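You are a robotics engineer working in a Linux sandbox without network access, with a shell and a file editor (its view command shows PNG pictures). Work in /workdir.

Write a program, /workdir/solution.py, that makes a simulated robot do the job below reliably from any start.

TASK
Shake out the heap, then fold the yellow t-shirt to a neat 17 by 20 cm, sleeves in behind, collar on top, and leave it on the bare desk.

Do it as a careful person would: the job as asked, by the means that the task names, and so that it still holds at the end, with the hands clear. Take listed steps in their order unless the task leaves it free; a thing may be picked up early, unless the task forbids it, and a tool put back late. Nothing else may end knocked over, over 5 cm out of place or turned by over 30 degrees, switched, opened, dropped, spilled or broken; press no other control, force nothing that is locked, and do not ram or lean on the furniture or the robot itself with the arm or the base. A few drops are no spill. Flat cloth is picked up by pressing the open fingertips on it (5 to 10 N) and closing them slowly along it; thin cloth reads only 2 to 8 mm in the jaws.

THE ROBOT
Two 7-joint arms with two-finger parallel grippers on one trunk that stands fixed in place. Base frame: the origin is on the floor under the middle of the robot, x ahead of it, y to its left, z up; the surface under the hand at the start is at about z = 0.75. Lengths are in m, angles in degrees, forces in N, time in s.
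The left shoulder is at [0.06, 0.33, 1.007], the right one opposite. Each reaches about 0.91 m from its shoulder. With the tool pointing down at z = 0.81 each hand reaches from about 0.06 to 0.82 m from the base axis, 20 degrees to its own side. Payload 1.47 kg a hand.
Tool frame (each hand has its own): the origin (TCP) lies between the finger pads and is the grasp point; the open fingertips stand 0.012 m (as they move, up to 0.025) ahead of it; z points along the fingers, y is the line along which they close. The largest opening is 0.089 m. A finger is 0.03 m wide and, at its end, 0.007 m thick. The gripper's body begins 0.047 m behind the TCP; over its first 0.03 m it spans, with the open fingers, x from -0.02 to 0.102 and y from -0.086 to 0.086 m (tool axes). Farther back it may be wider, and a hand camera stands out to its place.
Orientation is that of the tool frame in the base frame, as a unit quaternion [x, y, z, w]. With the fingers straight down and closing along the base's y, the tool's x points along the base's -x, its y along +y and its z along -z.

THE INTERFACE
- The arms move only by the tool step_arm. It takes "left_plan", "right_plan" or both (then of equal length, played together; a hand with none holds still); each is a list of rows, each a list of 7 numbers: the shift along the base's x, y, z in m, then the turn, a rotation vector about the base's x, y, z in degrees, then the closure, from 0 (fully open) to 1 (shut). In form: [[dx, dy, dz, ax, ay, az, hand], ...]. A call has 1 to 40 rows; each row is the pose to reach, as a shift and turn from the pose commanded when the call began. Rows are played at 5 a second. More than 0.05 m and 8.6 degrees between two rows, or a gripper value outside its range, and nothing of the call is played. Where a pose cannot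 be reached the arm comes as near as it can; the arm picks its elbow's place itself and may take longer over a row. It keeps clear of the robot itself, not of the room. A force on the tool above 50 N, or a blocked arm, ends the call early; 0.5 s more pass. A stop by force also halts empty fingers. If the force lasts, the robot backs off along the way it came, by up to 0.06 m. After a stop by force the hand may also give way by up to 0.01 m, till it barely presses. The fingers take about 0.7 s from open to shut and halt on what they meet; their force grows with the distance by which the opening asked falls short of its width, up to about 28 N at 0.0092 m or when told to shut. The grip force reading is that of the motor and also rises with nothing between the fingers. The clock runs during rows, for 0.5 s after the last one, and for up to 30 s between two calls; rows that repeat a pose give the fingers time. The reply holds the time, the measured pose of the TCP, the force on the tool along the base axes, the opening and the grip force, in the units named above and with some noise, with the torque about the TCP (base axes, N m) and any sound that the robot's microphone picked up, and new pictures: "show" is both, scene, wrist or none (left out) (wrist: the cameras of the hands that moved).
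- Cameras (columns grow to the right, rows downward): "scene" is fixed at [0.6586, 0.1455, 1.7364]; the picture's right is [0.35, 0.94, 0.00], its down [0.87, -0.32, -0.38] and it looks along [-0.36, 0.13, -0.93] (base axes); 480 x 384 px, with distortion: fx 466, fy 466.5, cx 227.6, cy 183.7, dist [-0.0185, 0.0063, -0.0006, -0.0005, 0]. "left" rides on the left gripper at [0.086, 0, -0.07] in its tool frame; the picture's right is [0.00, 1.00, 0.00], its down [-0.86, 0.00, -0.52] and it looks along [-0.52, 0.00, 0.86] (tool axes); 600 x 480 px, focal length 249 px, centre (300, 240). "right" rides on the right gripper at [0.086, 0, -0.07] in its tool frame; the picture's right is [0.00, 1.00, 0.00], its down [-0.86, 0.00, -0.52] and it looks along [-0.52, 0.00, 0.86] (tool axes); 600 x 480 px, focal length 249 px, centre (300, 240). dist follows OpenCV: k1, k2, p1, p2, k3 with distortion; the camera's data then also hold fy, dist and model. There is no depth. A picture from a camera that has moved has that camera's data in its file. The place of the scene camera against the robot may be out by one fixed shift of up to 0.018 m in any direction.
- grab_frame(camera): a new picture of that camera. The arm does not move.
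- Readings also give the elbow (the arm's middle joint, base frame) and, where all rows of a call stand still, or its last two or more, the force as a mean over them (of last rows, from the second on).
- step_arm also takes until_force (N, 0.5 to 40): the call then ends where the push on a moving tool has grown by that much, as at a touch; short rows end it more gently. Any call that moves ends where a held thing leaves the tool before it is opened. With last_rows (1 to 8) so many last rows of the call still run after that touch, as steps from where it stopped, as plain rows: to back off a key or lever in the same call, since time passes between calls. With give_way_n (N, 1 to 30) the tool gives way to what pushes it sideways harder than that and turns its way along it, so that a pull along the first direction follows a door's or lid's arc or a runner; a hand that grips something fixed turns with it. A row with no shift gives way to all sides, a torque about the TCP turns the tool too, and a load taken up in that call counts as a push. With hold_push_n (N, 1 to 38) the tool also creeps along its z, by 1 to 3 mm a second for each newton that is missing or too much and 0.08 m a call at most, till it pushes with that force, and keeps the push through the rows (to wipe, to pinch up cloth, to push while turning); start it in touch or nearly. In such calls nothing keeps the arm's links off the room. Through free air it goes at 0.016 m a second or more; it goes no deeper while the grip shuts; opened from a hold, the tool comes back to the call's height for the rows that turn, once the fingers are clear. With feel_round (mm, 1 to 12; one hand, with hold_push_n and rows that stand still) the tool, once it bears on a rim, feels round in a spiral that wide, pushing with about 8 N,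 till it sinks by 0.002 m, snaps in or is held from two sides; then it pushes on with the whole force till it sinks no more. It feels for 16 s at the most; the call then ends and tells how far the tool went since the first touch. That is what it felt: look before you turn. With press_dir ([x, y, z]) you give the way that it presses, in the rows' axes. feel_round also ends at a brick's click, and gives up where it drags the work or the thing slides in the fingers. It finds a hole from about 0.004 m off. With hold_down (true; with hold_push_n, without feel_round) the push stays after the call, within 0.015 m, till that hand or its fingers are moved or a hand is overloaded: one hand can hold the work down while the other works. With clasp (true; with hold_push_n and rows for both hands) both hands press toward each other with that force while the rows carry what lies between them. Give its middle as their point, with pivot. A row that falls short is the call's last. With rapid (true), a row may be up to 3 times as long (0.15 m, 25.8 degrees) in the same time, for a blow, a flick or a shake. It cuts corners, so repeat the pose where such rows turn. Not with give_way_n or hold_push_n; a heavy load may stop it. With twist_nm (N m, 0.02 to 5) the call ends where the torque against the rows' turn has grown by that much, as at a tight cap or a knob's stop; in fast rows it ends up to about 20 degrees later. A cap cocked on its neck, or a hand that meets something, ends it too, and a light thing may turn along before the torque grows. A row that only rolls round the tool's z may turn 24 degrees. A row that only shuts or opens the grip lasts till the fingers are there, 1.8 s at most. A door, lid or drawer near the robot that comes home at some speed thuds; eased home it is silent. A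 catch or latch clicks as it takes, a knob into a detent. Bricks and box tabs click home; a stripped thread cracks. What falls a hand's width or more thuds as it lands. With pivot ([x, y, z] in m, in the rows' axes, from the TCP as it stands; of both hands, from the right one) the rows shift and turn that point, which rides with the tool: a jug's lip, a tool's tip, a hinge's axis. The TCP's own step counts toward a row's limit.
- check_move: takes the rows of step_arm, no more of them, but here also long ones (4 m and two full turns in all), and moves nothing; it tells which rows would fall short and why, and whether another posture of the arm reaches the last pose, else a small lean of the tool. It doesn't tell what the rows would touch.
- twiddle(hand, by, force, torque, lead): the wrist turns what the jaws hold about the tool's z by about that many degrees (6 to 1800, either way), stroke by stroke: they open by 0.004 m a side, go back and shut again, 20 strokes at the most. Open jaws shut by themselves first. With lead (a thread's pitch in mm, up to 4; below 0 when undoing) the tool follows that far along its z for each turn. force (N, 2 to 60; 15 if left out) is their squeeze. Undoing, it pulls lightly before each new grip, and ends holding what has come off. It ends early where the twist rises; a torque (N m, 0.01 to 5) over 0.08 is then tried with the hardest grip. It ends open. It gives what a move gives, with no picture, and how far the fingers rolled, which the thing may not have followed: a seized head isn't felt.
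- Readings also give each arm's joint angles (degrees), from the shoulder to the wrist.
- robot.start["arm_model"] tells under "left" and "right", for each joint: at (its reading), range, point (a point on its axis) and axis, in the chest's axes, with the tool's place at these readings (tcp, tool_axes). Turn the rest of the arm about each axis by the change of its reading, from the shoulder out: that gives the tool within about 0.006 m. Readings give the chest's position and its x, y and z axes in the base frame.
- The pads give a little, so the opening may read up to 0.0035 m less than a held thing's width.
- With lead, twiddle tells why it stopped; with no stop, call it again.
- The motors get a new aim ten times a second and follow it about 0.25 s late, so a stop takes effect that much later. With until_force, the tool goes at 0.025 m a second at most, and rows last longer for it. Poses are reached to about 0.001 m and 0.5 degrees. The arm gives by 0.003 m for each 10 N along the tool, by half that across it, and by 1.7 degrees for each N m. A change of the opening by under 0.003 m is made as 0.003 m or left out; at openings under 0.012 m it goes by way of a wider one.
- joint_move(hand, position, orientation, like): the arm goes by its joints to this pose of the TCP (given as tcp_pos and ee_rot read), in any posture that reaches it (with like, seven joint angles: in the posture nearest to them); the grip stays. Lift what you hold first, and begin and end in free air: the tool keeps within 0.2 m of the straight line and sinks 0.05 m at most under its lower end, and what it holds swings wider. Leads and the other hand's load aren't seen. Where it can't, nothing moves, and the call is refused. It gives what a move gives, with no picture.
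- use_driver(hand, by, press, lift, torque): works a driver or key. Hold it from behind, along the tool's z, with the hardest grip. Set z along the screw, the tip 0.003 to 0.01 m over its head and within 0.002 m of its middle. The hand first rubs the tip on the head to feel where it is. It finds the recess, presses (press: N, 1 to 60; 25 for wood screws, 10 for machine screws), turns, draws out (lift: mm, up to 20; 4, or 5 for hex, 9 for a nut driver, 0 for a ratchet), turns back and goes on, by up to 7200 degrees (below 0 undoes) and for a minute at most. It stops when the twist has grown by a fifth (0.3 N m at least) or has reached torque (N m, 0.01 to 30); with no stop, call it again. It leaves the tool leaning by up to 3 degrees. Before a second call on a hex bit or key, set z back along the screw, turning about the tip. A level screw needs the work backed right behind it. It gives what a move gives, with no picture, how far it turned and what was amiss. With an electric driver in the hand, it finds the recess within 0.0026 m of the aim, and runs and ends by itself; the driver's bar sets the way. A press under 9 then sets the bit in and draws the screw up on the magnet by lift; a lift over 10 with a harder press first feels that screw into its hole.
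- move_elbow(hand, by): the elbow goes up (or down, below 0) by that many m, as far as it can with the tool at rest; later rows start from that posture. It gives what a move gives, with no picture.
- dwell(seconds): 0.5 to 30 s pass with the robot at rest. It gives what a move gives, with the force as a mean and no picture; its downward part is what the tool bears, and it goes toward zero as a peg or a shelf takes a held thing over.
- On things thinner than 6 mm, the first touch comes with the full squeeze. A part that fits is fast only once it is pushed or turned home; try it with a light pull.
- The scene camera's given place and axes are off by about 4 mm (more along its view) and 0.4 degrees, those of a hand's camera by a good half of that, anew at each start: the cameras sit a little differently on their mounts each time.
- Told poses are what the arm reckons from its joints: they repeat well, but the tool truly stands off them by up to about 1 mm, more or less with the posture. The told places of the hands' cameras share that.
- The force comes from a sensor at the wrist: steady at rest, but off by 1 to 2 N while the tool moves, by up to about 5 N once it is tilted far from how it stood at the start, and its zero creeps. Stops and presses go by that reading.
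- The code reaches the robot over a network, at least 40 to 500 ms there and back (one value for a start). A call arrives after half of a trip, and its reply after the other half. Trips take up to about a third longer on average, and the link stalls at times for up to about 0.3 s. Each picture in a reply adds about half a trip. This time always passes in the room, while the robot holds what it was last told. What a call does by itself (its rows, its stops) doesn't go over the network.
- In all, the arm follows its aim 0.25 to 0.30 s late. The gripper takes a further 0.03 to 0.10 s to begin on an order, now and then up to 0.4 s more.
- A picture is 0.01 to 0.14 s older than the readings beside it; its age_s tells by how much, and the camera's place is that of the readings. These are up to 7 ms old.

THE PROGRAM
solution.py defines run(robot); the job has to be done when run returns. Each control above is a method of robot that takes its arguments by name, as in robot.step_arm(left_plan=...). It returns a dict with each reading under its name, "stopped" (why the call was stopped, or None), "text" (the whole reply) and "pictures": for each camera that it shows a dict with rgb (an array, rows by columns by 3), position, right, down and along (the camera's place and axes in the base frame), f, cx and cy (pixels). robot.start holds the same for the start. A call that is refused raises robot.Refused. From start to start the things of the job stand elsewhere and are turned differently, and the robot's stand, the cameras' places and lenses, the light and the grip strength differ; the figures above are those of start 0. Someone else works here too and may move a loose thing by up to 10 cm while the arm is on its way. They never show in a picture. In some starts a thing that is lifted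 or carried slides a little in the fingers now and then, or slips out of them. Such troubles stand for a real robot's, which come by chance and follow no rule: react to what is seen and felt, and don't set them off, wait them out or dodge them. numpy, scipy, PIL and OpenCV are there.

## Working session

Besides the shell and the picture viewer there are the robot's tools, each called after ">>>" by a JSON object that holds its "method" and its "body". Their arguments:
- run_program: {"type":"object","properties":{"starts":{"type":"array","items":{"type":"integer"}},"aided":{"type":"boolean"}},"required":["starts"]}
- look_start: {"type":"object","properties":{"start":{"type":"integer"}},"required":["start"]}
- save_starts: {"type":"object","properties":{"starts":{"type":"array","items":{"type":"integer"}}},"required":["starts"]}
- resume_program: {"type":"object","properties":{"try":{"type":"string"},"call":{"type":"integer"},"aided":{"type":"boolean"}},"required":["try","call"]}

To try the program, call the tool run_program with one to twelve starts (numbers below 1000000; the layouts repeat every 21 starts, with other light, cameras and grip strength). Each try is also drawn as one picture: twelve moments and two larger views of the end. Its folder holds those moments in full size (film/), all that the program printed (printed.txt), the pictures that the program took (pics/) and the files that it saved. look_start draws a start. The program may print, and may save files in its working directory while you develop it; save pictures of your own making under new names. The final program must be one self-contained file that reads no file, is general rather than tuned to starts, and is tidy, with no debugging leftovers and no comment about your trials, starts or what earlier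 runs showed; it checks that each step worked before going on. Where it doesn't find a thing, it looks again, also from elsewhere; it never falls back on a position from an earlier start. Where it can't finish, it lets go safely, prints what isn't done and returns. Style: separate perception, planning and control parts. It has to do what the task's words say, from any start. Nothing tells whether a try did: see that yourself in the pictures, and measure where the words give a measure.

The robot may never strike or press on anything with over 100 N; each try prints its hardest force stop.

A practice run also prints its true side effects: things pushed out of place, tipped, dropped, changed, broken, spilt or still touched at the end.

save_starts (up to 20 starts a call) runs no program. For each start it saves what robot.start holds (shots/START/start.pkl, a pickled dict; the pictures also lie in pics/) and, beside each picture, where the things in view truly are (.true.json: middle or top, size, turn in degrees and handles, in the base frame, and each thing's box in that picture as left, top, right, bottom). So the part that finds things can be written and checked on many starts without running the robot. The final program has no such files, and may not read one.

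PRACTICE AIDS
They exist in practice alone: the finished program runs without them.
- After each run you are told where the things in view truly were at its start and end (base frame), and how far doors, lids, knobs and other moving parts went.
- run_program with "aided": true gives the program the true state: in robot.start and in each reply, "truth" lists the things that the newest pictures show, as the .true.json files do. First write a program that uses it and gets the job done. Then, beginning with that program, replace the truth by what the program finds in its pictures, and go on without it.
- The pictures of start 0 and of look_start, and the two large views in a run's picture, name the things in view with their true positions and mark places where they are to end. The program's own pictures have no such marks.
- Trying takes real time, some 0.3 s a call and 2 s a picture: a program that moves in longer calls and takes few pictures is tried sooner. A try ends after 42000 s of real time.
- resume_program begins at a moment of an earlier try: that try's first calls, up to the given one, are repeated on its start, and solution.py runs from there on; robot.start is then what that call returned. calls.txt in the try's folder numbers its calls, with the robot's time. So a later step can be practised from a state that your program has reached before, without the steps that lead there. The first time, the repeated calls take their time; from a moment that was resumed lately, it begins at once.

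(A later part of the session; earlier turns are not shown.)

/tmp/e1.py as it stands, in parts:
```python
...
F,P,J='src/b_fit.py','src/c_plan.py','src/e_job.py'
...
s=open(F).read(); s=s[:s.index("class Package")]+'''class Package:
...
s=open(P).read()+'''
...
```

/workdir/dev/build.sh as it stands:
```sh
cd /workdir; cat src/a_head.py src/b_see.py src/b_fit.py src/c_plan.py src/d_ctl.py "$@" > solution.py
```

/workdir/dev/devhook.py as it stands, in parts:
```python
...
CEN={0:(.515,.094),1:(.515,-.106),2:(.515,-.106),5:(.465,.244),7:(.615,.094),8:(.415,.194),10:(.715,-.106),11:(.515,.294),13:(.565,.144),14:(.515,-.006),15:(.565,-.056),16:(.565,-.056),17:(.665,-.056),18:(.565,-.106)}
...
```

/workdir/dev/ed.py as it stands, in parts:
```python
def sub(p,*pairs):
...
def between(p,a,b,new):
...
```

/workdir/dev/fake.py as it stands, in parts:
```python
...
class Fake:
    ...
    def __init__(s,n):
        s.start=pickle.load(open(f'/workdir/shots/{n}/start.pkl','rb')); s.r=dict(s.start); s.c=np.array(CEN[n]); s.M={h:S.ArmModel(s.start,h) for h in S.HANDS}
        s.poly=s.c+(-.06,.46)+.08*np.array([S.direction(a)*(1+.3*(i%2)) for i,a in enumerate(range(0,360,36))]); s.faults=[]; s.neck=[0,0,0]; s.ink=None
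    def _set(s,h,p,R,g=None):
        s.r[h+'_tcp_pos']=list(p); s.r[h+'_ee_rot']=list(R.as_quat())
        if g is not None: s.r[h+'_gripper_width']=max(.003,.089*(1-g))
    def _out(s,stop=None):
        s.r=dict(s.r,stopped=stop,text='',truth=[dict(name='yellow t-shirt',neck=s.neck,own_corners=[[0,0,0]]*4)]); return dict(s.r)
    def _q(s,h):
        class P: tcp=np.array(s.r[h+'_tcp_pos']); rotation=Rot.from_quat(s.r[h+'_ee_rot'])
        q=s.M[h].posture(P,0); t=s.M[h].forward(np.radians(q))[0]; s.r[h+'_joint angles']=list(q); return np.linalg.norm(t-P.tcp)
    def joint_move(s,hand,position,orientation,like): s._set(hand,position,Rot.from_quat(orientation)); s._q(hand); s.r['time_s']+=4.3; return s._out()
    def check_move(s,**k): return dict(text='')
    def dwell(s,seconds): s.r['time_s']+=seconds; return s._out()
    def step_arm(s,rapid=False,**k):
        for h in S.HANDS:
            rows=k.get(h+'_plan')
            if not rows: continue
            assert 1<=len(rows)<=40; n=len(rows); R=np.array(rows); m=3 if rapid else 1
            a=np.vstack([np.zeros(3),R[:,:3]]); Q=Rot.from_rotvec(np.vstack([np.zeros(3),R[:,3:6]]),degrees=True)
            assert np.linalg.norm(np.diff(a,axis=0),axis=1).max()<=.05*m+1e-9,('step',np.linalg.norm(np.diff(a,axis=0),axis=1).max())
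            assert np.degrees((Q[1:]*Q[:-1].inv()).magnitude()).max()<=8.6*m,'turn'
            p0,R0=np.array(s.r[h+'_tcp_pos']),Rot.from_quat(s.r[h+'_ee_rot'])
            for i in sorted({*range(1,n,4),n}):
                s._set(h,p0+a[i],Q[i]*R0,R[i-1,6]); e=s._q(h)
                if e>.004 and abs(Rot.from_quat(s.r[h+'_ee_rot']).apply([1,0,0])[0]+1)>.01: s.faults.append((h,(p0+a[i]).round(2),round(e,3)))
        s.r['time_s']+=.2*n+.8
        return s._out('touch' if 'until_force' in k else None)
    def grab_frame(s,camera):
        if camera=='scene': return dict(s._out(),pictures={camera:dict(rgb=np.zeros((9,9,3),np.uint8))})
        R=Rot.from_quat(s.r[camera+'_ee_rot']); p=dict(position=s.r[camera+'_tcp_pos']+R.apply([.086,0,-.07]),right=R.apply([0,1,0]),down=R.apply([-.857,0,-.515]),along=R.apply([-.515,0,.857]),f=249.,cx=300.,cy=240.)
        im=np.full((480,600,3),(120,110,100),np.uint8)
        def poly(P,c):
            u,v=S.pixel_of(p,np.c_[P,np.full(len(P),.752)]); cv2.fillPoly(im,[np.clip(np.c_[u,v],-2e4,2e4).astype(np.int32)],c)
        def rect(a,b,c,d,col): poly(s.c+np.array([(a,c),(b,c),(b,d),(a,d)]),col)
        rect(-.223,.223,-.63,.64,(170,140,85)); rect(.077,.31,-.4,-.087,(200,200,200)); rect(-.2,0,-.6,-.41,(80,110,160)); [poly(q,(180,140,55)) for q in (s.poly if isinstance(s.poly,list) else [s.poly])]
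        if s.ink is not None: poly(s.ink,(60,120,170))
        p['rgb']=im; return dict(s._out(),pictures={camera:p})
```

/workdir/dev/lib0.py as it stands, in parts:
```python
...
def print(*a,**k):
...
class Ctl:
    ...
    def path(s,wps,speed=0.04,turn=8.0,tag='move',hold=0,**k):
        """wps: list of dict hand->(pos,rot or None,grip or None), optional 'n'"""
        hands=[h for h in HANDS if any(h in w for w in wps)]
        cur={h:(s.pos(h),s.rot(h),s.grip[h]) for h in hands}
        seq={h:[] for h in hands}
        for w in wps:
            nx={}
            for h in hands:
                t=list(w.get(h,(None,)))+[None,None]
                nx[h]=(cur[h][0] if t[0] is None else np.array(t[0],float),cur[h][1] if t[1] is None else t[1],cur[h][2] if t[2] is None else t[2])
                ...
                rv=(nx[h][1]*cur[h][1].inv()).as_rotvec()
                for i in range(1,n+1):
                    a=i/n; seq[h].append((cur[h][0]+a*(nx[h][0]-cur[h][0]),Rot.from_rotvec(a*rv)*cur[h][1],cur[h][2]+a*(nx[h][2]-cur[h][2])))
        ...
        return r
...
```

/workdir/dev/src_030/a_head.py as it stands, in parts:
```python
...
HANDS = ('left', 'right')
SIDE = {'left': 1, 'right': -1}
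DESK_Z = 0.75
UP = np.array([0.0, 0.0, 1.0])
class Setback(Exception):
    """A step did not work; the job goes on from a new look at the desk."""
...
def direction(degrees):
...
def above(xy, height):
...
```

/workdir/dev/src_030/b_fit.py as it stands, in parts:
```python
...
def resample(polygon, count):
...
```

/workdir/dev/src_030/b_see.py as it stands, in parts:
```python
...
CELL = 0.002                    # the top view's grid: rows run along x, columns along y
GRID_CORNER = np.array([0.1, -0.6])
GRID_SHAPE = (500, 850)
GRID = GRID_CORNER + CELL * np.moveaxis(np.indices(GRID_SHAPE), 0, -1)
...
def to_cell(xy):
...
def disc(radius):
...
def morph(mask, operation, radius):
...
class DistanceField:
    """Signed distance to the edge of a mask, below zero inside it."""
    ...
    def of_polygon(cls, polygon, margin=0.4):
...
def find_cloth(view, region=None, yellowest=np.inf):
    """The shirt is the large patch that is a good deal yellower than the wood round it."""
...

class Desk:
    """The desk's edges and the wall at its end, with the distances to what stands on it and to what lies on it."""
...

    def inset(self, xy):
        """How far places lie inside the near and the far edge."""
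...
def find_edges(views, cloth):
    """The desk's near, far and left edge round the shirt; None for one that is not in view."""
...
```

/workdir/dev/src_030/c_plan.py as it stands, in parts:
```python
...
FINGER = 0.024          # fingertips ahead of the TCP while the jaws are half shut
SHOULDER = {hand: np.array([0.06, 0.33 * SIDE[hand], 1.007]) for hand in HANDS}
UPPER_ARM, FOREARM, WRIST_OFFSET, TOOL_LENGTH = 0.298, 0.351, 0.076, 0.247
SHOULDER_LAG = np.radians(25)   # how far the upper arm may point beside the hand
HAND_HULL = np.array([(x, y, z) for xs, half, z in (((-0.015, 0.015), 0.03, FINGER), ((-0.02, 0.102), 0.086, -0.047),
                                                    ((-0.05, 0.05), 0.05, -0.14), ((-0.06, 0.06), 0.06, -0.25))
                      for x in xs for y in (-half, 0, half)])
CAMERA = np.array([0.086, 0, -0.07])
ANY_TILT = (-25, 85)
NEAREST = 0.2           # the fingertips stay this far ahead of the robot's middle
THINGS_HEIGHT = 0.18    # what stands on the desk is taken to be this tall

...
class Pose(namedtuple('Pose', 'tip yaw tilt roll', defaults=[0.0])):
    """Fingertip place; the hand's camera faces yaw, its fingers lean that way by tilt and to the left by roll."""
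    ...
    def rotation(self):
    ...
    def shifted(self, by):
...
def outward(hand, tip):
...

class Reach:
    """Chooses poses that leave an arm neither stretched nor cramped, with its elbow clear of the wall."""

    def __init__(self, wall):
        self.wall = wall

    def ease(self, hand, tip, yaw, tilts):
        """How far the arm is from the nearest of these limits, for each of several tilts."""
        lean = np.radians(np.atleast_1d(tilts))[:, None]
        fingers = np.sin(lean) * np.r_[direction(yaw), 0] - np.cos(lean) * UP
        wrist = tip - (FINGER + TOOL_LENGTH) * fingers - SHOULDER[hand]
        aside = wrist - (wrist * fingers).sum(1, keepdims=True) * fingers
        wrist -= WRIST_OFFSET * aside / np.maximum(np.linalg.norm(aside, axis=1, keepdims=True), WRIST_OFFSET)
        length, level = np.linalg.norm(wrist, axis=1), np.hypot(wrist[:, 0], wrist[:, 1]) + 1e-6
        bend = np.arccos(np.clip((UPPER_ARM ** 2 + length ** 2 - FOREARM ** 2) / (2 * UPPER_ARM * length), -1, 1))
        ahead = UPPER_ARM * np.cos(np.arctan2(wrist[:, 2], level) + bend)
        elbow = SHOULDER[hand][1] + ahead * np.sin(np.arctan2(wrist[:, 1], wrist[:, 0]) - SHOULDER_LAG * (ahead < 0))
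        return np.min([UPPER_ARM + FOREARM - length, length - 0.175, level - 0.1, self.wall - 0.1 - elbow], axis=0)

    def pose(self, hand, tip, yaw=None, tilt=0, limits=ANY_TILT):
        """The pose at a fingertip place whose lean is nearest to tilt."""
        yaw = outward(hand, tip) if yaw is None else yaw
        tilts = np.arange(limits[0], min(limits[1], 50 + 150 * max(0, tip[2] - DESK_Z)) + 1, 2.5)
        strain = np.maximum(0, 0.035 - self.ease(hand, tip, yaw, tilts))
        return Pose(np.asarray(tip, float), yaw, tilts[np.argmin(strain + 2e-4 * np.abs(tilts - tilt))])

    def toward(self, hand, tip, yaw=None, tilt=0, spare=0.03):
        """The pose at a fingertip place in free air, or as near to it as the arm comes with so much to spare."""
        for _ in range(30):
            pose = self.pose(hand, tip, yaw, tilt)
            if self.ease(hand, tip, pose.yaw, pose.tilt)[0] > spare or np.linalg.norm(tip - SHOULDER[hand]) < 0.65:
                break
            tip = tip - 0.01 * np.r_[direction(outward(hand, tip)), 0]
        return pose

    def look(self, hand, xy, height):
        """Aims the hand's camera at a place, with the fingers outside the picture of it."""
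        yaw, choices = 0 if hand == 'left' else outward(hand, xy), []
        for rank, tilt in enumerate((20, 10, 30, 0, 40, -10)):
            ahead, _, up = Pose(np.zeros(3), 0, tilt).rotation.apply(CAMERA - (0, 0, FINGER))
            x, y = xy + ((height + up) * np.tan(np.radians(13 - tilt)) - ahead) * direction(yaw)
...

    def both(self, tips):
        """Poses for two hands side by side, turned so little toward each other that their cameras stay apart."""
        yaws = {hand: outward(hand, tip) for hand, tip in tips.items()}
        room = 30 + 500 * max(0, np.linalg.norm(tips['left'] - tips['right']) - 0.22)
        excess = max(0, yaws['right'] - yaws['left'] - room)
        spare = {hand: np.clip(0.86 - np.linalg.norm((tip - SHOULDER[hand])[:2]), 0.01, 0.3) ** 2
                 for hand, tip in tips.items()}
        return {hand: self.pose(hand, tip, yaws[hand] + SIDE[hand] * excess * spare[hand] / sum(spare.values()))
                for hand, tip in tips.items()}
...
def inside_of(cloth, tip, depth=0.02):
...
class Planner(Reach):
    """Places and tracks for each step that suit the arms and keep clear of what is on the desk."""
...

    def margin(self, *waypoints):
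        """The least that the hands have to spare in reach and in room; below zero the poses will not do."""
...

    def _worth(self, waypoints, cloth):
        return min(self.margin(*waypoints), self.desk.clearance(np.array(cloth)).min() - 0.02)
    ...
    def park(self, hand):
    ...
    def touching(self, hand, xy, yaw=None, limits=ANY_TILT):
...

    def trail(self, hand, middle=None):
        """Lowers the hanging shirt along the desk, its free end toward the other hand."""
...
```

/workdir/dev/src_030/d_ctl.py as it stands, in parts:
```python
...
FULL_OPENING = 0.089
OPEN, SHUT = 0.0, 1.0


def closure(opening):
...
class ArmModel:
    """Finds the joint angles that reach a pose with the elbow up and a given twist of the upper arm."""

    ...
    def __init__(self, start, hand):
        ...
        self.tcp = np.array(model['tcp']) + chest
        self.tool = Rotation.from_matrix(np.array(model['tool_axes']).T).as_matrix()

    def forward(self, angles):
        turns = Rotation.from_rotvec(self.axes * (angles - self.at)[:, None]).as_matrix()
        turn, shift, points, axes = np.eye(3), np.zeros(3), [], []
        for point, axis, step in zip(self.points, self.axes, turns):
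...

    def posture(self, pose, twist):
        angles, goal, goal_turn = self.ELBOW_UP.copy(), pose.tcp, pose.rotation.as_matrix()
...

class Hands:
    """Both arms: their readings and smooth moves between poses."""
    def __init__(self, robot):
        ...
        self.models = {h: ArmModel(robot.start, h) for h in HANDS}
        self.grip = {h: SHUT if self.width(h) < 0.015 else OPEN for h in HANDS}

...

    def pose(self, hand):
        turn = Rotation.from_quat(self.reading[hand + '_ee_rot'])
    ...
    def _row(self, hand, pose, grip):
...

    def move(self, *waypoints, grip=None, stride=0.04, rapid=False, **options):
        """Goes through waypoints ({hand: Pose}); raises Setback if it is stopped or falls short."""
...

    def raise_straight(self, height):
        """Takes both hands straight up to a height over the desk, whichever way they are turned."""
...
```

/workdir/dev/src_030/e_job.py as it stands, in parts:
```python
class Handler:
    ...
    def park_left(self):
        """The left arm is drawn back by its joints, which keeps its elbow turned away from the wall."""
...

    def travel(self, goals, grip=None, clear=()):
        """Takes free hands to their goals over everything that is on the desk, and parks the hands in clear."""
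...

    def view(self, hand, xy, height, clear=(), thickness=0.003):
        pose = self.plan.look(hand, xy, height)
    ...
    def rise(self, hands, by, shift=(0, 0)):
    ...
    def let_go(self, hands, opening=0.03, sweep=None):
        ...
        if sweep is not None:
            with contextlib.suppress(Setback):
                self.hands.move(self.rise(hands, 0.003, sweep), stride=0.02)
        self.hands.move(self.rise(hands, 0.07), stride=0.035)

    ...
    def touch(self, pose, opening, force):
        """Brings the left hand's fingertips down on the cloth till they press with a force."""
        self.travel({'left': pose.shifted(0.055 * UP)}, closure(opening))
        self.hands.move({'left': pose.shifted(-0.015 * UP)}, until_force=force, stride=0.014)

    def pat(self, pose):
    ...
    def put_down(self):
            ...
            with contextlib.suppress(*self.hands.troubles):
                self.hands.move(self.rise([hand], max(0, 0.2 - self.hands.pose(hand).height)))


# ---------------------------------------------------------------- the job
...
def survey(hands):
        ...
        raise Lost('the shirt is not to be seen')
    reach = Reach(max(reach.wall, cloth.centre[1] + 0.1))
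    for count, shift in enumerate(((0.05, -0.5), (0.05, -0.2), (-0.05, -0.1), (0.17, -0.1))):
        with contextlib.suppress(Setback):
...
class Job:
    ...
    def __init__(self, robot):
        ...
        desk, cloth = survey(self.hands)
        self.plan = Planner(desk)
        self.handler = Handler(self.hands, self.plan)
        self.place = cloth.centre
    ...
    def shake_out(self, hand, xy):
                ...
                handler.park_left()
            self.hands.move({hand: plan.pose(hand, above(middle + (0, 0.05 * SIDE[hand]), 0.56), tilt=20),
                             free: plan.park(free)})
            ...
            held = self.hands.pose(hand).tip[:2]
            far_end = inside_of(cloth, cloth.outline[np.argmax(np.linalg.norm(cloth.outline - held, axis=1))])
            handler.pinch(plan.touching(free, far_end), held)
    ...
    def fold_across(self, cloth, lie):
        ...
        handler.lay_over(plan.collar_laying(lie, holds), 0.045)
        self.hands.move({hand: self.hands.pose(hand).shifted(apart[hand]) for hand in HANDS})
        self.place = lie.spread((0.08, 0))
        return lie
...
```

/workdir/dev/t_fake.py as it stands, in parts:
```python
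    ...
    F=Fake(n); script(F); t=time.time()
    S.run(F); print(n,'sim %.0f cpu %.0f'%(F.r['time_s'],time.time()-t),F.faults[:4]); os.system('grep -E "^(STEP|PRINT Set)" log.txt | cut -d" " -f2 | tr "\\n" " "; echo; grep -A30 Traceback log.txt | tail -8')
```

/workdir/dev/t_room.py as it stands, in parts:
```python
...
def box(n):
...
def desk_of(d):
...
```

```bash
cd /workdir; PYTHONPATH=dev python - <<'E'
from ed import *
# ---- perception
between('src/b_see.py','class Desk:','    def inset(',
'''def standing_things(views, top):
    """Sharply edged patches of the desk's top that look like wood in no view; a patch of glare fades out softly."""
    woodiness = np.max([np.where(view.seen, view.yellow - np.percentile(view.yellow[top & view.seen], 60), -1)
                        for view in views], axis=0)
    dull = top & (woodiness < -0.17)
    steepness = ndimage.maximum_filter(ndimage.gaussian_gradient_magnitude(woodiness, 2), 3)
    labels, _ = ndimage.label(morph(dull, cv2.MORPH_OPEN, 0.02))
    rims = labels * (morph(labels > 0, cv2.MORPH_GRADIENT, CELL) & morph(top, cv2.MORPH_ERODE, 0.014))
    sharp = [label for label in np.unique(rims)[1:] if np.median(steepness[rims == label]) > 0.022]
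    return dull & morph(np.isin(labels, sharp), cv2.MORPH_DILATE, 0.012)


class Desk:
    """The desk's edges and the wall at its end, with the distances to what stands on it and to what lies on it."""

    def __init__(self, views, cloth, near, far, left):
        self.near, self.far, self.left = near, far, left
        x, y = np.moveaxis(GRID, -1, 0)
        top = (x > near + 0.004) & (x < far - 0.004) & (y < left - 0.004)
        self.surround = (x > near - 0.07) & (x < far + 0.02) & (y < left)
        away = ~morph(cloth.mask, cv2.MORPH_DILATE, 0.05)
        tall = standing_things(views, top & away)
        tall |= tall[int(to_cell((far - 0.03, 0))[0])] & (x >= far - 0.03)
        thin = np.zeros(GRID_SHAPE, bool)
        for view in views:
            pale = cv2.morphologyEx(view.yellow, cv2.MORPH_BLACKHAT, disc(0.008)) > 0.15
            thin |= pale & morph(top & view.seen, cv2.MORPH_ERODE, 0.008)
        labels, _ = ndimage.label(thin & away, np.ones((3, 3)))
        thin = (np.bincount(labels.ravel()) > 80)[labels] & (labels > 0)
        self.clearance = DistanceField(tall | (y > left), GRID_CORNER)
        self.bareness = DistanceField(tall | thin | (y > left), GRID_CORNER)

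''')
# ---- planning
between('src/c_plan.py','HAND_HULL =','CAMERA =',
'''FOREARM_KINK = np.radians(12)   # how much steeper the forearm is at the wrist than on its way from the elbow
# Balls that cover a hand (x, y, z in the tool's axes, radius) and a forearm (back from the wrist, outward, radius).
HAND_BALLS = np.array([(0, side * y, z, radius) for side in (-1, 1) for y, z, radius in
                       ((0.02, 0.005, 0.022), (0.048, -0.03, 0.028), (0.06, -0.06, 0.028), (0.015, -0.105, 0.045))]
                      + [(0, 0, z, 0.045) for z in (-0.07, -0.16, -0.21, -0.255)]
                      + [(0.09, 0, -0.08, 0.028), (0.07, 0, -0.125, 0.025)])
ARM_BALLS = np.array([(back, out, radius) for back in (0, 0.05, 0.1, 0.15)
                      for out, radius in ((0, 0.045), (0.07, 0.03))])
''')
sub('src/c_plan.py','THINGS_HEIGHT = 0.18 ','THINGS_HEIGHT = 0.16 ')
between('src/c_plan.py','class Reach:','    def both(',
'''class Reach:
    """Chooses poses that leave an arm neither stretched nor cramped, and clear of what is round it."""

    def __init__(self, wall):
        self.wall = wall

    def gap(self, points):
        """How far points in the air are from what the arms must not touch."""
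        return self.wall - points[..., 1]

    def room(self, tcp, turn, wrist, back, out):
        """The least gap round a hand and its forearm, for each of several postures."""
        hand = tcp[:, None] + HAND_BALLS[:, :3] @ turn.transpose(0, 2, 1)
        forearm = wrist[:, None] + ARM_BALLS[:, :2] @ np.stack([back, out], axis=1)
        return (self.gap(np.hstack([hand, forearm])) - np.r_[HAND_BALLS[:, 3], ARM_BALLS[:, 2]]).min(1)

    def ease_and_room(self, hand, tip, yaws, tilts):
        """With the elbow up, for each of several poses: how far the arm is from its limits, and its room."""
        angles = np.column_stack(np.broadcast_arrays(180, -tilts, yaws))
        turn = Rotation.from_euler('xyz', angles, degrees=True).as_matrix()
        fingers = turn[:, :, 2]
        wrist = tip - (FINGER + TOOL_LENGTH) * fingers - SHOULDER[hand]
        aside = wrist - (wrist * fingers).sum(1, keepdims=True) * fingers
        wrist -= WRIST_OFFSET * aside / np.maximum(np.linalg.norm(aside, axis=1, keepdims=True), WRIST_OFFSET)
        length, level = np.linalg.norm(wrist, axis=1), np.hypot(wrist[:, 0], wrist[:, 1]) + 1e-6
        bend = np.arccos(np.clip((UPPER_ARM ** 2 + length ** 2 - FOREARM ** 2) / (2 * UPPER_ARM * length), -1, 1))
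        ahead, up = UPPER_ARM * direction(np.degrees(np.arctan2(wrist[:, 2], level) + bend))
        elbow = SHOULDER[hand][1] + ahead * np.sin(np.arctan2(wrist[:, 1], wrist[:, 0]) - SHOULDER_LAG * (ahead < 0))
        ease = np.min([UPPER_ARM + FOREARM - length, length - 0.175, level - 0.1, self.wall - 0.1 - elbow], axis=0)
        slope = (np.arctan2(up - wrist[:, 2], level - ahead) + FOREARM_KINK)[:, None]
        forward = wrist * (1, 1, 0) / level[:, None]
        back = np.sin(slope) * UP - np.cos(slope) * forward
        out = np.cross(fingers, back) + 0.1 * np.cross(UP, forward)
        out *= SIDE[hand] / np.linalg.norm(out, axis=1, keepdims=True)
        return ease, self.room(tip - FINGER * fingers, turn, SHOULDER[hand] + wrist, back, out)

    def spare(self, hand, tip, yaws, tilts):
        """What an arm has to spare in reach and in room, where lack of room weighs more."""
        ease, room = np.subtract(self.ease_and_room(hand, tip, yaws, tilts), 0.02)
        return np.min([ease, room, 3 * room], axis=0)

    def pose(self, hand, tip, yaw=None, tilt=0, limits=ANY_TILT):
        """The pose at a fingertip place whose lean is nearest to tilt; it faces outward unless a yaw is given."""
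        swings, tilts = (grid.ravel() for grid in np.meshgrid(
            np.arange(-24, 25, 8) if yaw is None else 0,
            np.arange(limits[0], min(limits[1], 50 + 150 * max(0, tip[2] - DESK_Z)) + 1, 2.5)))
        yaws = swings + (outward(hand, tip) if yaw is None else yaw)
        strain = np.maximum(0, 0.015 - self.spare(hand, tip, yaws, tilts))
        best = np.argmin(strain + 2e-4 * np.abs(tilts - tilt) + 4e-4 * np.abs(swings))
        return Pose(np.asarray(tip, float), yaws[best], tilts[best])

    def toward(self, hand, tip, yaw=None, tilt=0, least_ease=0.03):
        """The pose at a fingertip place in free air, or as near to it as the arm comes with some ease."""
        for _ in range(30):
            pose = self.pose(hand, tip, yaw, tilt)
            if self.ease_and_room(hand, *pose[:3])[0] > least_ease or np.linalg.norm(tip - SHOULDER[hand]) < 0.65:
                break
            tip = tip - 0.01 * np.r_[direction(outward(hand, tip)), 0]
        return pose

    def look(self, hand, xy, height):
        """Aims the hand's camera at a place, with the fingers outside the picture of it."""
        yaw, choices = 0 if hand == 'left' else outward(hand, xy), []
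        for rank, tilt in enumerate((20, 10, 30, 0, 40, -10)):
            ahead, _, up = Pose(np.zeros(3), 0, tilt).rotation.apply(CAMERA - (0, 0, FINGER))
            x, y = xy + ((height + up) * np.tan(np.radians(13 - tilt)) - ahead) * direction(yaw)
            tip = above((x, min(y, self.wall - 0.16)), height)
            choices.append((min(self.spare(hand, tip, yaw, tilt)[0], 0.015), -rank, Pose(tip, yaw, tilt)))
        return max(choices)[2]

''')
sub('src/c_plan.py','yaws = {hand: outward(hand, tip) for hand, tip in tips.items()}','yaws = {hand: self.pose(hand, tip).yaw for hand, tip in tips.items()}',
'''        room = 30 + 500 *''','''        allowed = 30 + 500 *''',"yaws['left'] - room)","yaws['left'] - allowed)",
'''        spare = {hand: np.clip(0.86 - np.linalg.norm((tip - SHOULDER[hand])[:2]), 0.01, 0.3) ** 2''','''        slack = {hand: np.clip(0.86 - np.linalg.norm((tip - SHOULDER[hand])[:2]), 0.01, 0.3) ** 2''',
'excess * spare[hand] / sum(spare.values())','excess * slack[hand] / sum(slack.values())')
between('src/c_plan.py','    def margin(','    def _worth(',
'''    def gap(self, points):
        beside, over = self.desk.clearance(points), points[..., 2] - DESK_Z - THINGS_HEIGHT
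        things = np.where((beside > 0) & (over > 0), np.hypot(beside, over), np.maximum(beside, over))
        return np.minimum(things, super().gap(points))

    def margin(self, *waypoints):
        """The least that the hands have to spare; well below zero the poses will not do."""
        return min(min(self.spare(hand, *pose[:3])[0], 3 * (pose.tip[0] - NEAREST))
                   for waypoint in waypoints for hand, pose in waypoint.items())

''')
sub('src/c_plan.py','''    def trail(self, hand, middle=None):''','''    def far_end(self, hand, cloth, held):
        """The pinch place within a hand's reach that lies farthest from where the other hand holds the cloth."""
        def worth(xy):
            return (np.linalg.norm(xy - held) + 15 * min(0, self.margin(self.touching(hand, xy)) + 0.015)
                    + 15 * min(0, self.desk.inset(xy) - 0.005))
        tips = cloth.outline[np.argsort(-np.linalg.norm(cloth.outline - held, axis=1))]
        return max((inside_of(cloth, tip) for tip in tips[:len(tips) // 2:5]), key=worth)

    def trail(self, hand, middle=None):''')
# ---- control
between('src/d_ctl.py','    def posture(','class Hands:',
'''    def _nearer(self, angles, tcp, turn, twist=None):
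        """The least change of the joints toward a tool pose, and toward a twist if one is given."""
        here, tool, points, axes = self.forward(angles)
        error = np.r_[tcp - here, 0.3 * Rotation.from_matrix(turn @ tool.T).as_rotvec()]
        jacobian = np.vstack([np.cross(axes, here - points).T, 0.3 * axes.T])
        inverse = jacobian.T @ np.linalg.inv(jacobian @ jacobian.T + 1e-4 * np.eye(6))
        step = inverse @ error
        if twist is not None:
            step += 0.3 * (np.radians(twist) - angles[2]) * (np.eye(7) - inverse @ jacobian)[2]
        return np.clip(angles + step * min(1, 0.4 / (np.abs(step).max() + 1e-9)), *self.limits.T)

    def posture(self, pose, twist):
        """The joint angles that reach a pose with the elbow up and a given twist of the upper arm."""
        angles, tcp, turn = self.ELBOW_UP, pose.tcp, pose.rotation.as_matrix()
        for _ in range(40):
            angles = self._nearer(angles, tcp, turn, twist)
        return angles

    def room_along(self, reach, angles, track):
        """The room round the arm in a posture and then at each pose of a track that it follows from there."""
        shapes = [self.forward(angles)]
        for pose in track:
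            for _ in range(2):
                angles = self._nearer(angles, pose.tcp, pose.rotation.as_matrix())
            shapes.append(self.forward(angles))
        tcp, turn, points, axes = map(np.array, zip(*shapes))
        out = self.outward[:, None] * axes
        return np.minimum(reach.room(tcp, turn, points[:, 5], -self.forearm_way * axes[:, 4], out[:, 5]),
                          reach.gap(points[:, 3] + 0.07 * out[:, 3]) - 0.045)


''')
sub('src/d_ctl.py','"""Finds the joint angles that reach a pose with the elbow up and a given twist of the upper arm."""','"""An arm\'s kinematics, to choose its posture and to foresee where its links will go; angles are in radians."""',
'''.T).as_matrix()

    def forward''','''.T).as_matrix()
        axes = self.forward(self.ELBOW_UP)[3]
        self.outward, self.forearm_way = SIDE[hand] * np.sign(axes[:, 1]), np.sign(axes[4, 0])

    def forward''',
'''        self.grip = {h: SHUT''','''        self.reach = Reach(np.inf)
        self.grip = {h: SHUT''',
'''    def pose(self, hand):''','''    def angles(self, hand):
        return np.radians(self.reading[hand + '_joint angles'])

    def pose(self, hand):''')
between('src/d_ctl.py','    def move(','    def raise_straight(',
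'''    def _tracks(self, waypoints, stride=0.04, turn_stride=8.2):
        """Each hand's poses, row by row, on its way through waypoints ({hand: Pose})."""
        here = {h: self.pose(h) for h in HANDS if any(h in w for w in waypoints)}
        tracks = {h: [] for h in here}
        for waypoint in waypoints:
            there = {**here, **waypoint}
            rows = max(max(np.linalg.norm(there[h].tcp - here[h].tcp) / stride,
                           np.abs(np.subtract(there[h][1:], here[h][1:])).sum() / turn_stride) for h in here)
            rows = max(1, int(np.ceil(rows)))
            for h, track in tracks.items():
                track += [here[h].toward(there[h], i / rows) for i in range(1, rows + 1)]
            here = there
        return tracks

    def room_through(self, hand, poses):
        track = self._tracks([{hand: pose} for pose in poses])[hand]
        return self.models[hand].room_along(self.reach, self.angles(hand), track).min()

    def _make_room(self, hand, track):
        """Twists the arm beforehand if a track leaves it little room; raises Setback if it would touch something."""
        model, here = self.models[hand], self.pose(hand)
        room = model.room_along(self.reach, self.angles(hand), track)
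        if room.min() < min(GOOD_ROOM, room[0] - 0.002) and here.height > 0.02:
            postures = [model.posture(here, twist) for twist in (0, -20, 20)]
            rooms = [model.room_along(self.reach, posture, track) for posture in postures]
            best = np.argmax([min(choice.min(), 1.5 * GOOD_ROOM) for choice in rooms])
            if rooms[best].min() > room.min() + 0.006:
                with contextlib.suppress(self.robot.Refused):
                    self._take_posture(hand, here, postures[best])
                    room = rooms[best]
        if room.min() < min(LEAST_ROOM, room[0] - 0.002):
            raise Setback(f'the {hand} arm has no room for a move')

    def move(self, *waypoints, grip=None, stride=0.04, **options):
        """Goes through waypoints ({hand: Pose}); raises Setback if there is no room, it is stopped or falls short."""
        tracks = self._tracks(waypoints, stride)
        grips = {h: self.grip[h] if grip is None else grip for h in tracks}
        for hand, track in tracks.items():
            self._make_room(hand, track)
        for first in range(0, max(map(len, tracks.values())), 40):
            parts = {h: track[first:first + 40] for h, track in tracks.items()}
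            stopped = self.step({h: [self._row(h, pose, grips[h]) for pose in parts[h]] for h in parts}, **options)
            if 'until_force' in options:
                return stopped
            missed = max(np.linalg.norm(self.pose(h).tip - part[-1].tip) for h, part in parts.items())
            if stopped or missed > 0.02:
                raise Setback(stopped or 'a pose was out of reach')
        return None

    def _take_posture(self, hand, pose, angles):
        self.reading = self.robot.joint_move(hand=hand, position=pose.tcp.tolist(), like=np.degrees(angles).tolist(),
                                             orientation=pose.rotation.as_quat().tolist())

    def straighten(self, hand, pose, twist=0):
        """Takes the arm by its joints to the elbow-up posture at a pose in free air."""
        self._take_posture(hand, pose, self.models[hand].posture(pose, twist))

    def keep_upright(self, hand):
        """Brings the elbow back up if it has drifted to one side."""
        if abs(self.angles(hand)[2]) > np.radians(25):
            with contextlib.suppress(self.robot.Refused):
                self.straighten(hand, self.pose(hand))

''')
sub('src/d_ctl.py','OPEN, SHUT = 0.0, 1.0\n','OPEN, SHUT = 0.0, 1.0\nGOOD_ROOM, LEAST_ROOM = 0.025, 0.002\n')
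between('src/e_job.py','    def travel(','    def view(',
'''    def _way(self, hand, goal):
        """Up, across and down to a goal, no higher than it takes to keep well clear of what is on the desk."""
        ends = self.hands.pose(hand), goal
        ways = [[pose if pose.height > height - 0.02 else
                 self.plan.toward(hand, above(pose.tip, height), pose.yaw, pose.tilt, 0.015) for pose in ends] + [goal]
                for height in (0, 0.09, THINGS_HEIGHT + 0.06)
                if height or np.linalg.norm((ends[0].tip - goal.tip)[:2]) < 0.03]
        rooms = np.array([min(self.hands.room_through(hand, way), 0.05) for way in ways])
        return ways[np.argmax(rooms > rooms.max() - 0.004)]

    def travel(self, goals, grip=None, clear=()):
        """Takes free hands to their goals, and parks the hands in clear."""
        if 'left' in clear:
            self.park_left()
        goals = {**{hand: self.plan.park(hand) for hand in clear}, **goals}
        ways = [self._way(hand, goal) for hand, goal in goals.items()]
        self.hands.move(*(dict(zip(goals, poses)) for poses in zip(*ways)), grip=grip, stride=0.048)

''')
sub('src/e_job.py','''        self.plan = Planner(desk)
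''','''        self.plan = self.hands.reach = Planner(desk)
''',
'''    reach = Reach(max(reach.wall, cloth.centre[1] + 0.1))
''','''    reach = hands.reach = Reach(find_edges(views, cloth)[2] or max(reach.wall, cloth.centre[1] + 0.1))
''',
'''far_end = inside_of(cloth, cloth.outline[np.argmax(np.linalg.norm(cloth.outline - held, axis=1))])''','far_end = plan.far_end(free, cloth, held)',
'{hand: plan.pose(hand, above(middle + (0, 0.05 * SIDE[hand]), 0.56), tilt=20),','{hand: plan.toward(hand, above(middle + (0, 0.05 * SIDE[hand]), 0.56), tilt=20),',
'''        self.hands.move({hand: self.hands.pose(hand).shifted(apart[hand]) for hand in HANDS})
''','''        with contextlib.suppress(Setback):
            self.hands.move({hand: handler.rise([hand], apart[hand][2], apart[hand][:2])[hand] for hand in HANDS})
''',
'''max(0, 0.2 - self.hands.pose(hand).height)))
''','''max(0, 0.2 - self.hands.pose(hand).height)))
        self.hands.raise_straight(0.19)
''',
'''        self.travel({'left': pose.shifted(0.055 * UP)}, closure(opening))
''','''        self.travel({'left': pose.shifted(0.055 * UP)}, closure(opening))
        self.hands.keep_upright('left')
''')
E
grep -n "rapid" src/*.py; grep -n "\.ease(" src/*.py; sh dev/build.sh src/e_job.py dev/wrap.py; cat > dev/t_room5.py <<'E'
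import sys; sys.path[:0]=['.','dev']
from t_room import *
import time
x,y=np.moveaxis(GRID,-1,0); R=[]
for d in sorted(sum([glob.glob(f'runs/{r}*') for r in sys.argv[1].split(',')],[])):
    n=int(d[-3:]); cx,cy=CEN.get(n%21,(.665,-.156)); D,V=desk_of(d); B=box(n); F=DistanceField.of_polygon(B,1.)(GRID); Rm=resample(B,200); Rm=Rm[Rm[:,1]>-.55]
    t=(D.clearance.field<0)&(y<D.left-.003)&(y>cy-.33)&(x<D.far); w=find_edges(V[:1],find_cloth(V[0]))[2] if find_cloth(V[0]) else None
    R.append((D.clearance(Rm).max(),F[t].max(),(w or np.nan)-cy-.64)); pickle.dump((D.near,D.far,D.left,np.packbits(D.clearance.field<0),np.packbits(D.bareness.field<0)),open(f'dev/desk{n%21}.pkl','wb'))
R=np.array(R); print(np.nanpercentile(R,[0,10,50,90,100],axis=0).round(3).T,np.isnan(R).sum(0))
E
python dev/t_room5.py 018,026,027,030
```

```text
src/e_job.py:90:        self.hands.step({hand: [jerk, rest, jerk] + 4 * [rest] for hand in hands}, rapid=True)
[[-0.004 -0.     0.003  0.007  0.009]
 [-0.004 -0.001  0.002  0.006  0.01 ]
 [-0.004  0.     0.004  0.006  0.01 ]] [0 0 1]
```

```bash
cd /workdir; PYTHONPATH=dev python - <<'E'
from ed import *
sub('src/b_see.py','''        away = ~morph(cloth.mask, cv2.MORPH_DILATE, 0.05)
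        tall = standing_things(views, top & away)''','''        tall = standing_things(views, top & (cloth.field.field > 0.01))''','ndimage.label(thin & away,','ndimage.label(thin & (cloth.field.field > 0.05),')
sub('src/d_ctl.py','out[:, 3]) - 0.045)','out[:, 3]) - 0.048)','0.025, 0.002','0.025, 0.004')
between('dev/fake.py','    def _q(s,h):','    def check_move','''    def _q(s,h,q=None):
        M=s.M[h]; q=np.radians(s.r[h+'_joint angles'] if q is None else q); t=np.array(s.r[h+'_tcp_pos']); R=Rot.from_quat(s.r[h+'_ee_rot']).as_matrix()
        for _ in range(5): q=M._nearer(q,t,R)
        s.r[h+'_joint angles']=list(np.degrees(q)); import traceback
        who=[x.name for x in traceback.extract_stack() if x.filename.endswith('solution.py') and x.name not in('run','move','step','fold')]
        s.room[h].append((round(1e3*M.room_along(s.true,q,[])[0]),round(s.r['time_s']),'/'.join(who[-3:]),round(np.degrees(q[2]))))
        return np.linalg.norm(M.forward(q)[0]-t)
    def joint_move(s,hand,position,orientation,like):
        s.nj+=np.linalg.norm(np.subtract(position,s.r[hand+'_tcp_pos']))<.005
        s._set(hand,position,Rot.from_quat(orientation)); s._q(hand,like); s.r['time_s']+=2.3; return s._out()
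''')
sub('dev/fake.py','s.faults=[];',"s.faults=[]; s.nj=0; s.room={h:[] for h in S.HANDS};",
'''    def _set(''','''        s.true=S.Planner.__new__(S.Planner); s.true.wall=s.c[1]+.64; s.true.desk=type('D',(),dict(clearance=staticmethod(S.DistanceField.of_polygon(s.c+np.array([(.08,-.4),(.31,-.4),(.31,-.081),(.08,-.081)]),1.))))
    def _set(''','sorted({*range(1,n,4),n})','range(1,n+1)','rect(.077,.31,-.4,-.087,','rect(.08,.31,-.4,-.081,')
sub('dev/t_fake.py',"F.faults[:4]);","F.faults[:3],'retwists',F.nj,*[min(F.room[h]) for h in S.HANDS]);",'''cut -d" " -f2 |''','''sed "s/^STEP \\\\(.......\\\\?\\\\).*/\\\\1/" |''')
E
sh dev/build.sh src/e_job.py dev/wrap.py; (python dev/t_fake.py 0 1 5 7 8 10 > /tmp/a.txt 2>&1 &  python dev/t_fake.py 3 11 13 14 15 17 18 > /tmp/b.txt 2>&1; wait); cat /tmp/a.txt /tmp/b.txt | cut -c1-420
```

```text
shake_o lay_by_ draw_ou fold 14 fold_fl fold_fl fold_fl fold_fl fold_ac shake_o shake_o shake_o shake_o shake_o 
shake_o lay_by_ draw_ou fold 13 fold_fl fold_fl fold_fl fold_fl fold_ac shake_o PRINT Setback: the left arm has no room for a move shake_o shake_o shake_o shake_o 
shake_o lay_by_ draw_ou fold 14 fold_fl fold_fl fold_fl fold_fl fold_ac shake_o shake_o shake_o shake_o 
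shake_o lay_by_ draw_ou fold 14 fold_fl fold_fl fold_fl fold_fl fold_ac shake_o shake_o shake_o shake_o shake_o 
shake_o lay_by_ draw_ou fold 15 fold_fl fold_fl fold_fl fold_fl fold_ac shake_o shake_o shake_o shake_o 
shake_o lay_by_ draw_ou fold 13 fold_fl fold_fl fold_fl fold_fl fold_ac shake_o shake_o shake_o shake_o shake_o 
Folded to 17.0 by 19.6 cm.
time up
0 sim 701 cpu 19 [] retwists 8 (69, 192, 'fold_flap/pinch/travel', -46) (22, 71, 'shake_out/lay', -8)
Folded to 17.2 by 19.6 cm.
time up
1 sim 693 cpu 19 [] retwists 7 (-35, 438, 'put_down/raise_straight', -35) (29, 216, 'fold_across/lay_over/let_go', 45)
Folded to 17.0 by 19.6 cm.
time up
5 sim 669 cpu 20 [] retwists 14 (57, 197, 'fold_flap/pinch/travel', 4) (22, 71, 'shake_out/lay', -5)
Folded to 17.2 by 19.6 cm.
time up
7 sim 688 cpu 20 [] retwists 3 (57, 188, 'fold_flap/pinch/travel', 20) (31, 68, 'shake_out/lay', -5)
Folded to 17.0 by 19.4 cm.
time up
8 sim 664 cpu 19 [] retwists 12 (76, 15, 'shake_out/pinch/travel', 26) (20, 72, 'shake_out/lay', -8)
Folded to 17.2 by 21.4 cm.
time up
10 sim 655 cpu 21 [] retwists 3 (53, 0, '__init__/survey/raise_straight', -15) (46, 103, 'lay_by_sleeves/lay', 19)
shake_o lay_by_ draw_ou fold 13 fold_fl fold_fl fold_fl fold_fl fold_ac shake_o shake_o shake_o shake_o shake_o 
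shake_o lay_by_ draw_ou fold 15 fold_fl fold_fl fold_fl fold_fl fold_ac shake_o shake_o shake_o shake_o shake_o 
shake_o lay_by_ draw_ou fold 14 fold_fl fold_fl fold_fl fold_fl fold_ac shake_o shake_o shake_o shake_o shake_o 
shake_o lay_by_ draw_ou fold 13 fold_fl fold_fl fold_fl fold_fl fold_ac shake_o shake_o shake_o shake_o shake_o 
shake_o lay_by_ draw_ou fold 13 fold_fl fold_fl fold_fl fold_fl fold_ac shake_o shake_o shake_o shake_o shake_o 
shake_o lay_by_ draw_ou fold 13 fold_fl fold_fl fold_fl fold_fl fold_ac shake_o shake_o shake_o shake_o shake_o 
shake_o lay_by_ draw_ou fold 13 fold_fl fold_fl fold_fl fold_fl fold_ac shake_o shake_o shake_o shake_o shake_o 
Folded to 17.2 by 19.6 cm.
time up
3 sim 707 cpu 21 [] retwists 8 (6, 0, '__init__/survey/raise_straight', -24) (26, 65, 'shake_out/lay', 14)
Folded to 17.2 by 20.3 cm.
time up
11 sim 690 cpu 21 [('right', array([ 0.45, -0.02,  1.04]), np.float64(0.007)), ('right', array([ 0.44, -0.06,  1.05]), np.float64(0.011)), ('right', array([ 0.42, -0.1 ,  1.06]), np.float64(0.006))] retwists 9 (55, 202, 'fold_flap/pinch/travel', 106) (21, 71, 'shake_out/lay', -6)
Folded to 17.2 by 19.6 cm.
time up
13 sim 697 cpu 20 [] retwists 6 (77, 193, 'fold_flap/pinch/travel', -1) (34, 70, 'shake_out/lay', -4)
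Folded to 17.2 by 19.4 cm.
time up
14 sim 691 cpu 20 [] retwists 5 (38, 139, 'fold_flap/pinch/travel', -3) (29, 68, 'shake_out/lay', -8)
Folded to 17.0 by 19.6 cm.
time up
15 sim 688 cpu 19 [] retwists 4 (43, 622, 'look/view/travel', -25) (23, 68, 'shake_out/lay', -9)
Folded to 17.0 by 19.8 cm.
time up
17 sim 694 cpu 22 [] retwists 7 (56, 0, '__init__/survey/raise_straight', -41) (25, 66, 'shake_out/lay', 18)
Folded to 17.2 by 19.4 cm.
time up
18 sim 697 cpu 19 [] retwists 10 (6, 0, '__init__/survey/raise_straight', -27) (36, 65, 'shake_out/lay', 25)
```

```bash
cd /workdir; grep -B7 -A12 "no room" /tmp/f/000_start22/log.txt | python -c "
import sys,re
for l in sys.stdin: print(re.sub(r' F\[.*?\]| g[0-9.]+','',re.sub(r'(\.\d\d)\d+',r'\1',re.sub(r'np.float64\((.*?)\)',r'\1',l.rstrip())))[:220])"
```

```text
#252 [33] t=424.19 stretch/pull_at/move l:[0.47, 0.33, 1.19] w0.00 q[46, -9, -41, 87, -6, 100, -1] r:[0.47, -0.10, 1.19] w0.00 q[1, 6, 30, 73, -3, 102, -3]
#253 [33] t=425.39 stretch/pull_at/move l:[0.47, 0.34, 1.19] w0.00 q[45, -9, -41, 87, -6, 101, -2] r:[0.47, -0.11, 1.19] w0.00 q[0, 5, 30, 74, -3, 102, -3]
#254 [33] t=426.59 stretch/pull_at/move l:[0.47, 0.35, 1.19] w0.00 q[45, -9, -42, 86, -6, 101, -2] r:[0.47, -0.11, 1.19] w0.00 q[-1, 4, 30, 75, -2, 102, -4]
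#255 [33] t=428.79 run/shake_out/shake l:[0.47, 0.35, 1.19] w0.00 q[48, -10, -44, 86, -7, 101, -2] r:[0.47, -0.11, 1.19] w0.00 q[-1, 4, 31, 75, -2, 102, -4]
#256 [33] t=431.19 shake_out/lay/move l:[0.64, 0.35, 1.07] w0.00 q[30, 31, -49, 67, 23, 91, -12] r:[0.64, -0.11, 1.07] w0.00 q[3, 29, 27, 64, -13, 85, 7]
#257 [33] t=434.19 shake_out/lay/move l:[0.35, 0.35, 0.78] w0.00 q[44, -16, -54, 163, -27, 29, 19] r:[0.35, -0.11, 0.78] w0.00 q[-1, 2, 36, 151, -2, 28, 2]
#258 [33] t=435.19 lay/let_go/move l:[0.35, 0.35, 0.78] w0.02 q[44, -16, -54, 163, -27, 29, 19] r:[0.35, -0.11, 0.78] w0.02 q[-1, 2, 36, 151, -2, 28, 2]
PRINT Setback: the left arm has no room for a move
#259 [33] t=436.19 run/run/put_down l:[0.35, 0.35, 0.78] w0.03 q[44, -16, -54, 163, -27, 29, 19] r:[0.35, -0.11, 0.78] w0.03 q[-1, 2, 36, 151, -2, 28, 2]
#260 [33] t=437.99 run/put_down/move r:[0.35, -0.11, 0.97] w0.03 q[0, -24, 31, 136, 14, 66, -12]
#261 [33] t=439.79 run/put_down/raise_straight l:[0.35, 0.35, 0.96] w0.03 q[38, -43, -35, 147, -24, 72, 23] r:[0.35, -0.11, 0.97] w0.03 q[0, -24, 31, 136, 14, 66, -12]
#262 [33] t=442.39 view/travel/move l:[0.40, 0.11, 1.17] w0.08 q[53, -18, -14, 103, -11, 87, 39] r:[0.34, -0.36, 1.10] w0.08 q[-16, -46, 6, 134, 6, 81, -12]
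#263 grab_frame left
LOOK 20 S1 call 263
SHEET a27 lie None hem None front None print 0
STEP shake_out 442.39 left
#264 [34] t=445.19 pinch/travel/move l:[0.45, 0.01, 0.80] w0.03 q[56, 21, -17, 120, 10, 40, -7] r:[0.34, -0.36, 1.10] w0.03 q[-16, -46, 6, 134, 6, 81, -12]
#265 [34] t=446.59 shake_out/pinch/move l:[0.45, 0.01, 0.76] w0.03 q[55, 26, -16, 120, 12, 35, -8]
#266 [34] t=447.79 run/shake_out/pinch l:[0.45, 0.01, 0.76] w0.01 q[55, 26, -16, 120, 12, 35, -8]
#267 [34] t=448.99 run/shake_out/pinch l:[0.45, 0.01, 0.77] w0.00 q[55, 25, -16, 120, 12, 36, -8]
```

```bash
cd /workdir; cat > dev/t_dev.py <<'E'
import sys; sys.path[:0]=['.','dev']
from t_clear import *
Rc=Reach(9)
for h,tip,yaw,tilt in(('left',(.35,.35,.762),None,0),('left',(.47,.3,.95),None,0),('right',(.63,.2,.775),90,50),('right',(.6,.4,.762),None,0),('right',(.7,-.1,.762),None,0),('left',(.55,.1,.8),-90,0)):
    p=Rc.pose(h,np.array(tip),yaw,tilt)
    for a,b in((-50,0),(30,0),(30,-20),(-25,0)):
        qa,qb=M[h].posture(p,a),M[h].posture(p,b); d=np.array([M[h].forward(qa+s*(qb-qa))[0]-p.tcp for s in np.linspace(0,1,11)])
        print(h,tip,(a,b),(1e3*d[5]).round(),end=' | ') if (a,b)==(-50,0) else print((a,b),(1e3*d[5]).round(),end=' | ')
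    print()
E
python dev/t_dev.py
```

```text
left (0.35, 0.35, 0.762) (-50, 0) [4. 1. 7.] | (30, 0) [ 1. -0.  2.] | (30, -20) [3. 0. 5.] | (-25, 0) [1. 0. 1.] | 
left (0.47, 0.3, 0.95) (-50, 0) [-0.  1. 14.] | (30, 0) [-0. -0.  4.] | (30, -20) [-0. -0.  9.] | (-25, 0) [-0.  0.  2.] | 
right (0.63, 0.2, 0.775) (-50, 0) [ -4. -20. -40.] | (30, 0) [ -6.  -5. -18.] | (30, -20) [-14. -15. -45.] | (-25, 0) [ -2.  -4. -10.] | 
right (0.6, 0.4, 0.762) (-50, 0) [-26.  -0.  -3.] | (30, 0) [-11. -14.   3.] | (30, -20) [-26.  -2.   0.] | (-25, 0) [-19.  -6.  -1.] | 
right (0.7, -0.1, 0.762) (-50, 0) [-13. -20. -31.] | (30, 0) [ -7.   1. -11.] | (30, -20) [-18.  -3. -31.] | (-25, 0) [-4. -3. -8.] | 
left (0.55, 0.1, 0.8) (-50, 0) [-11.  10. -26.] | (30, 0) [-4.  1. -8.] | (30, -20) [ -9.   4. -20.] | (-25, 0) [-2.  1. -5.] | 
```

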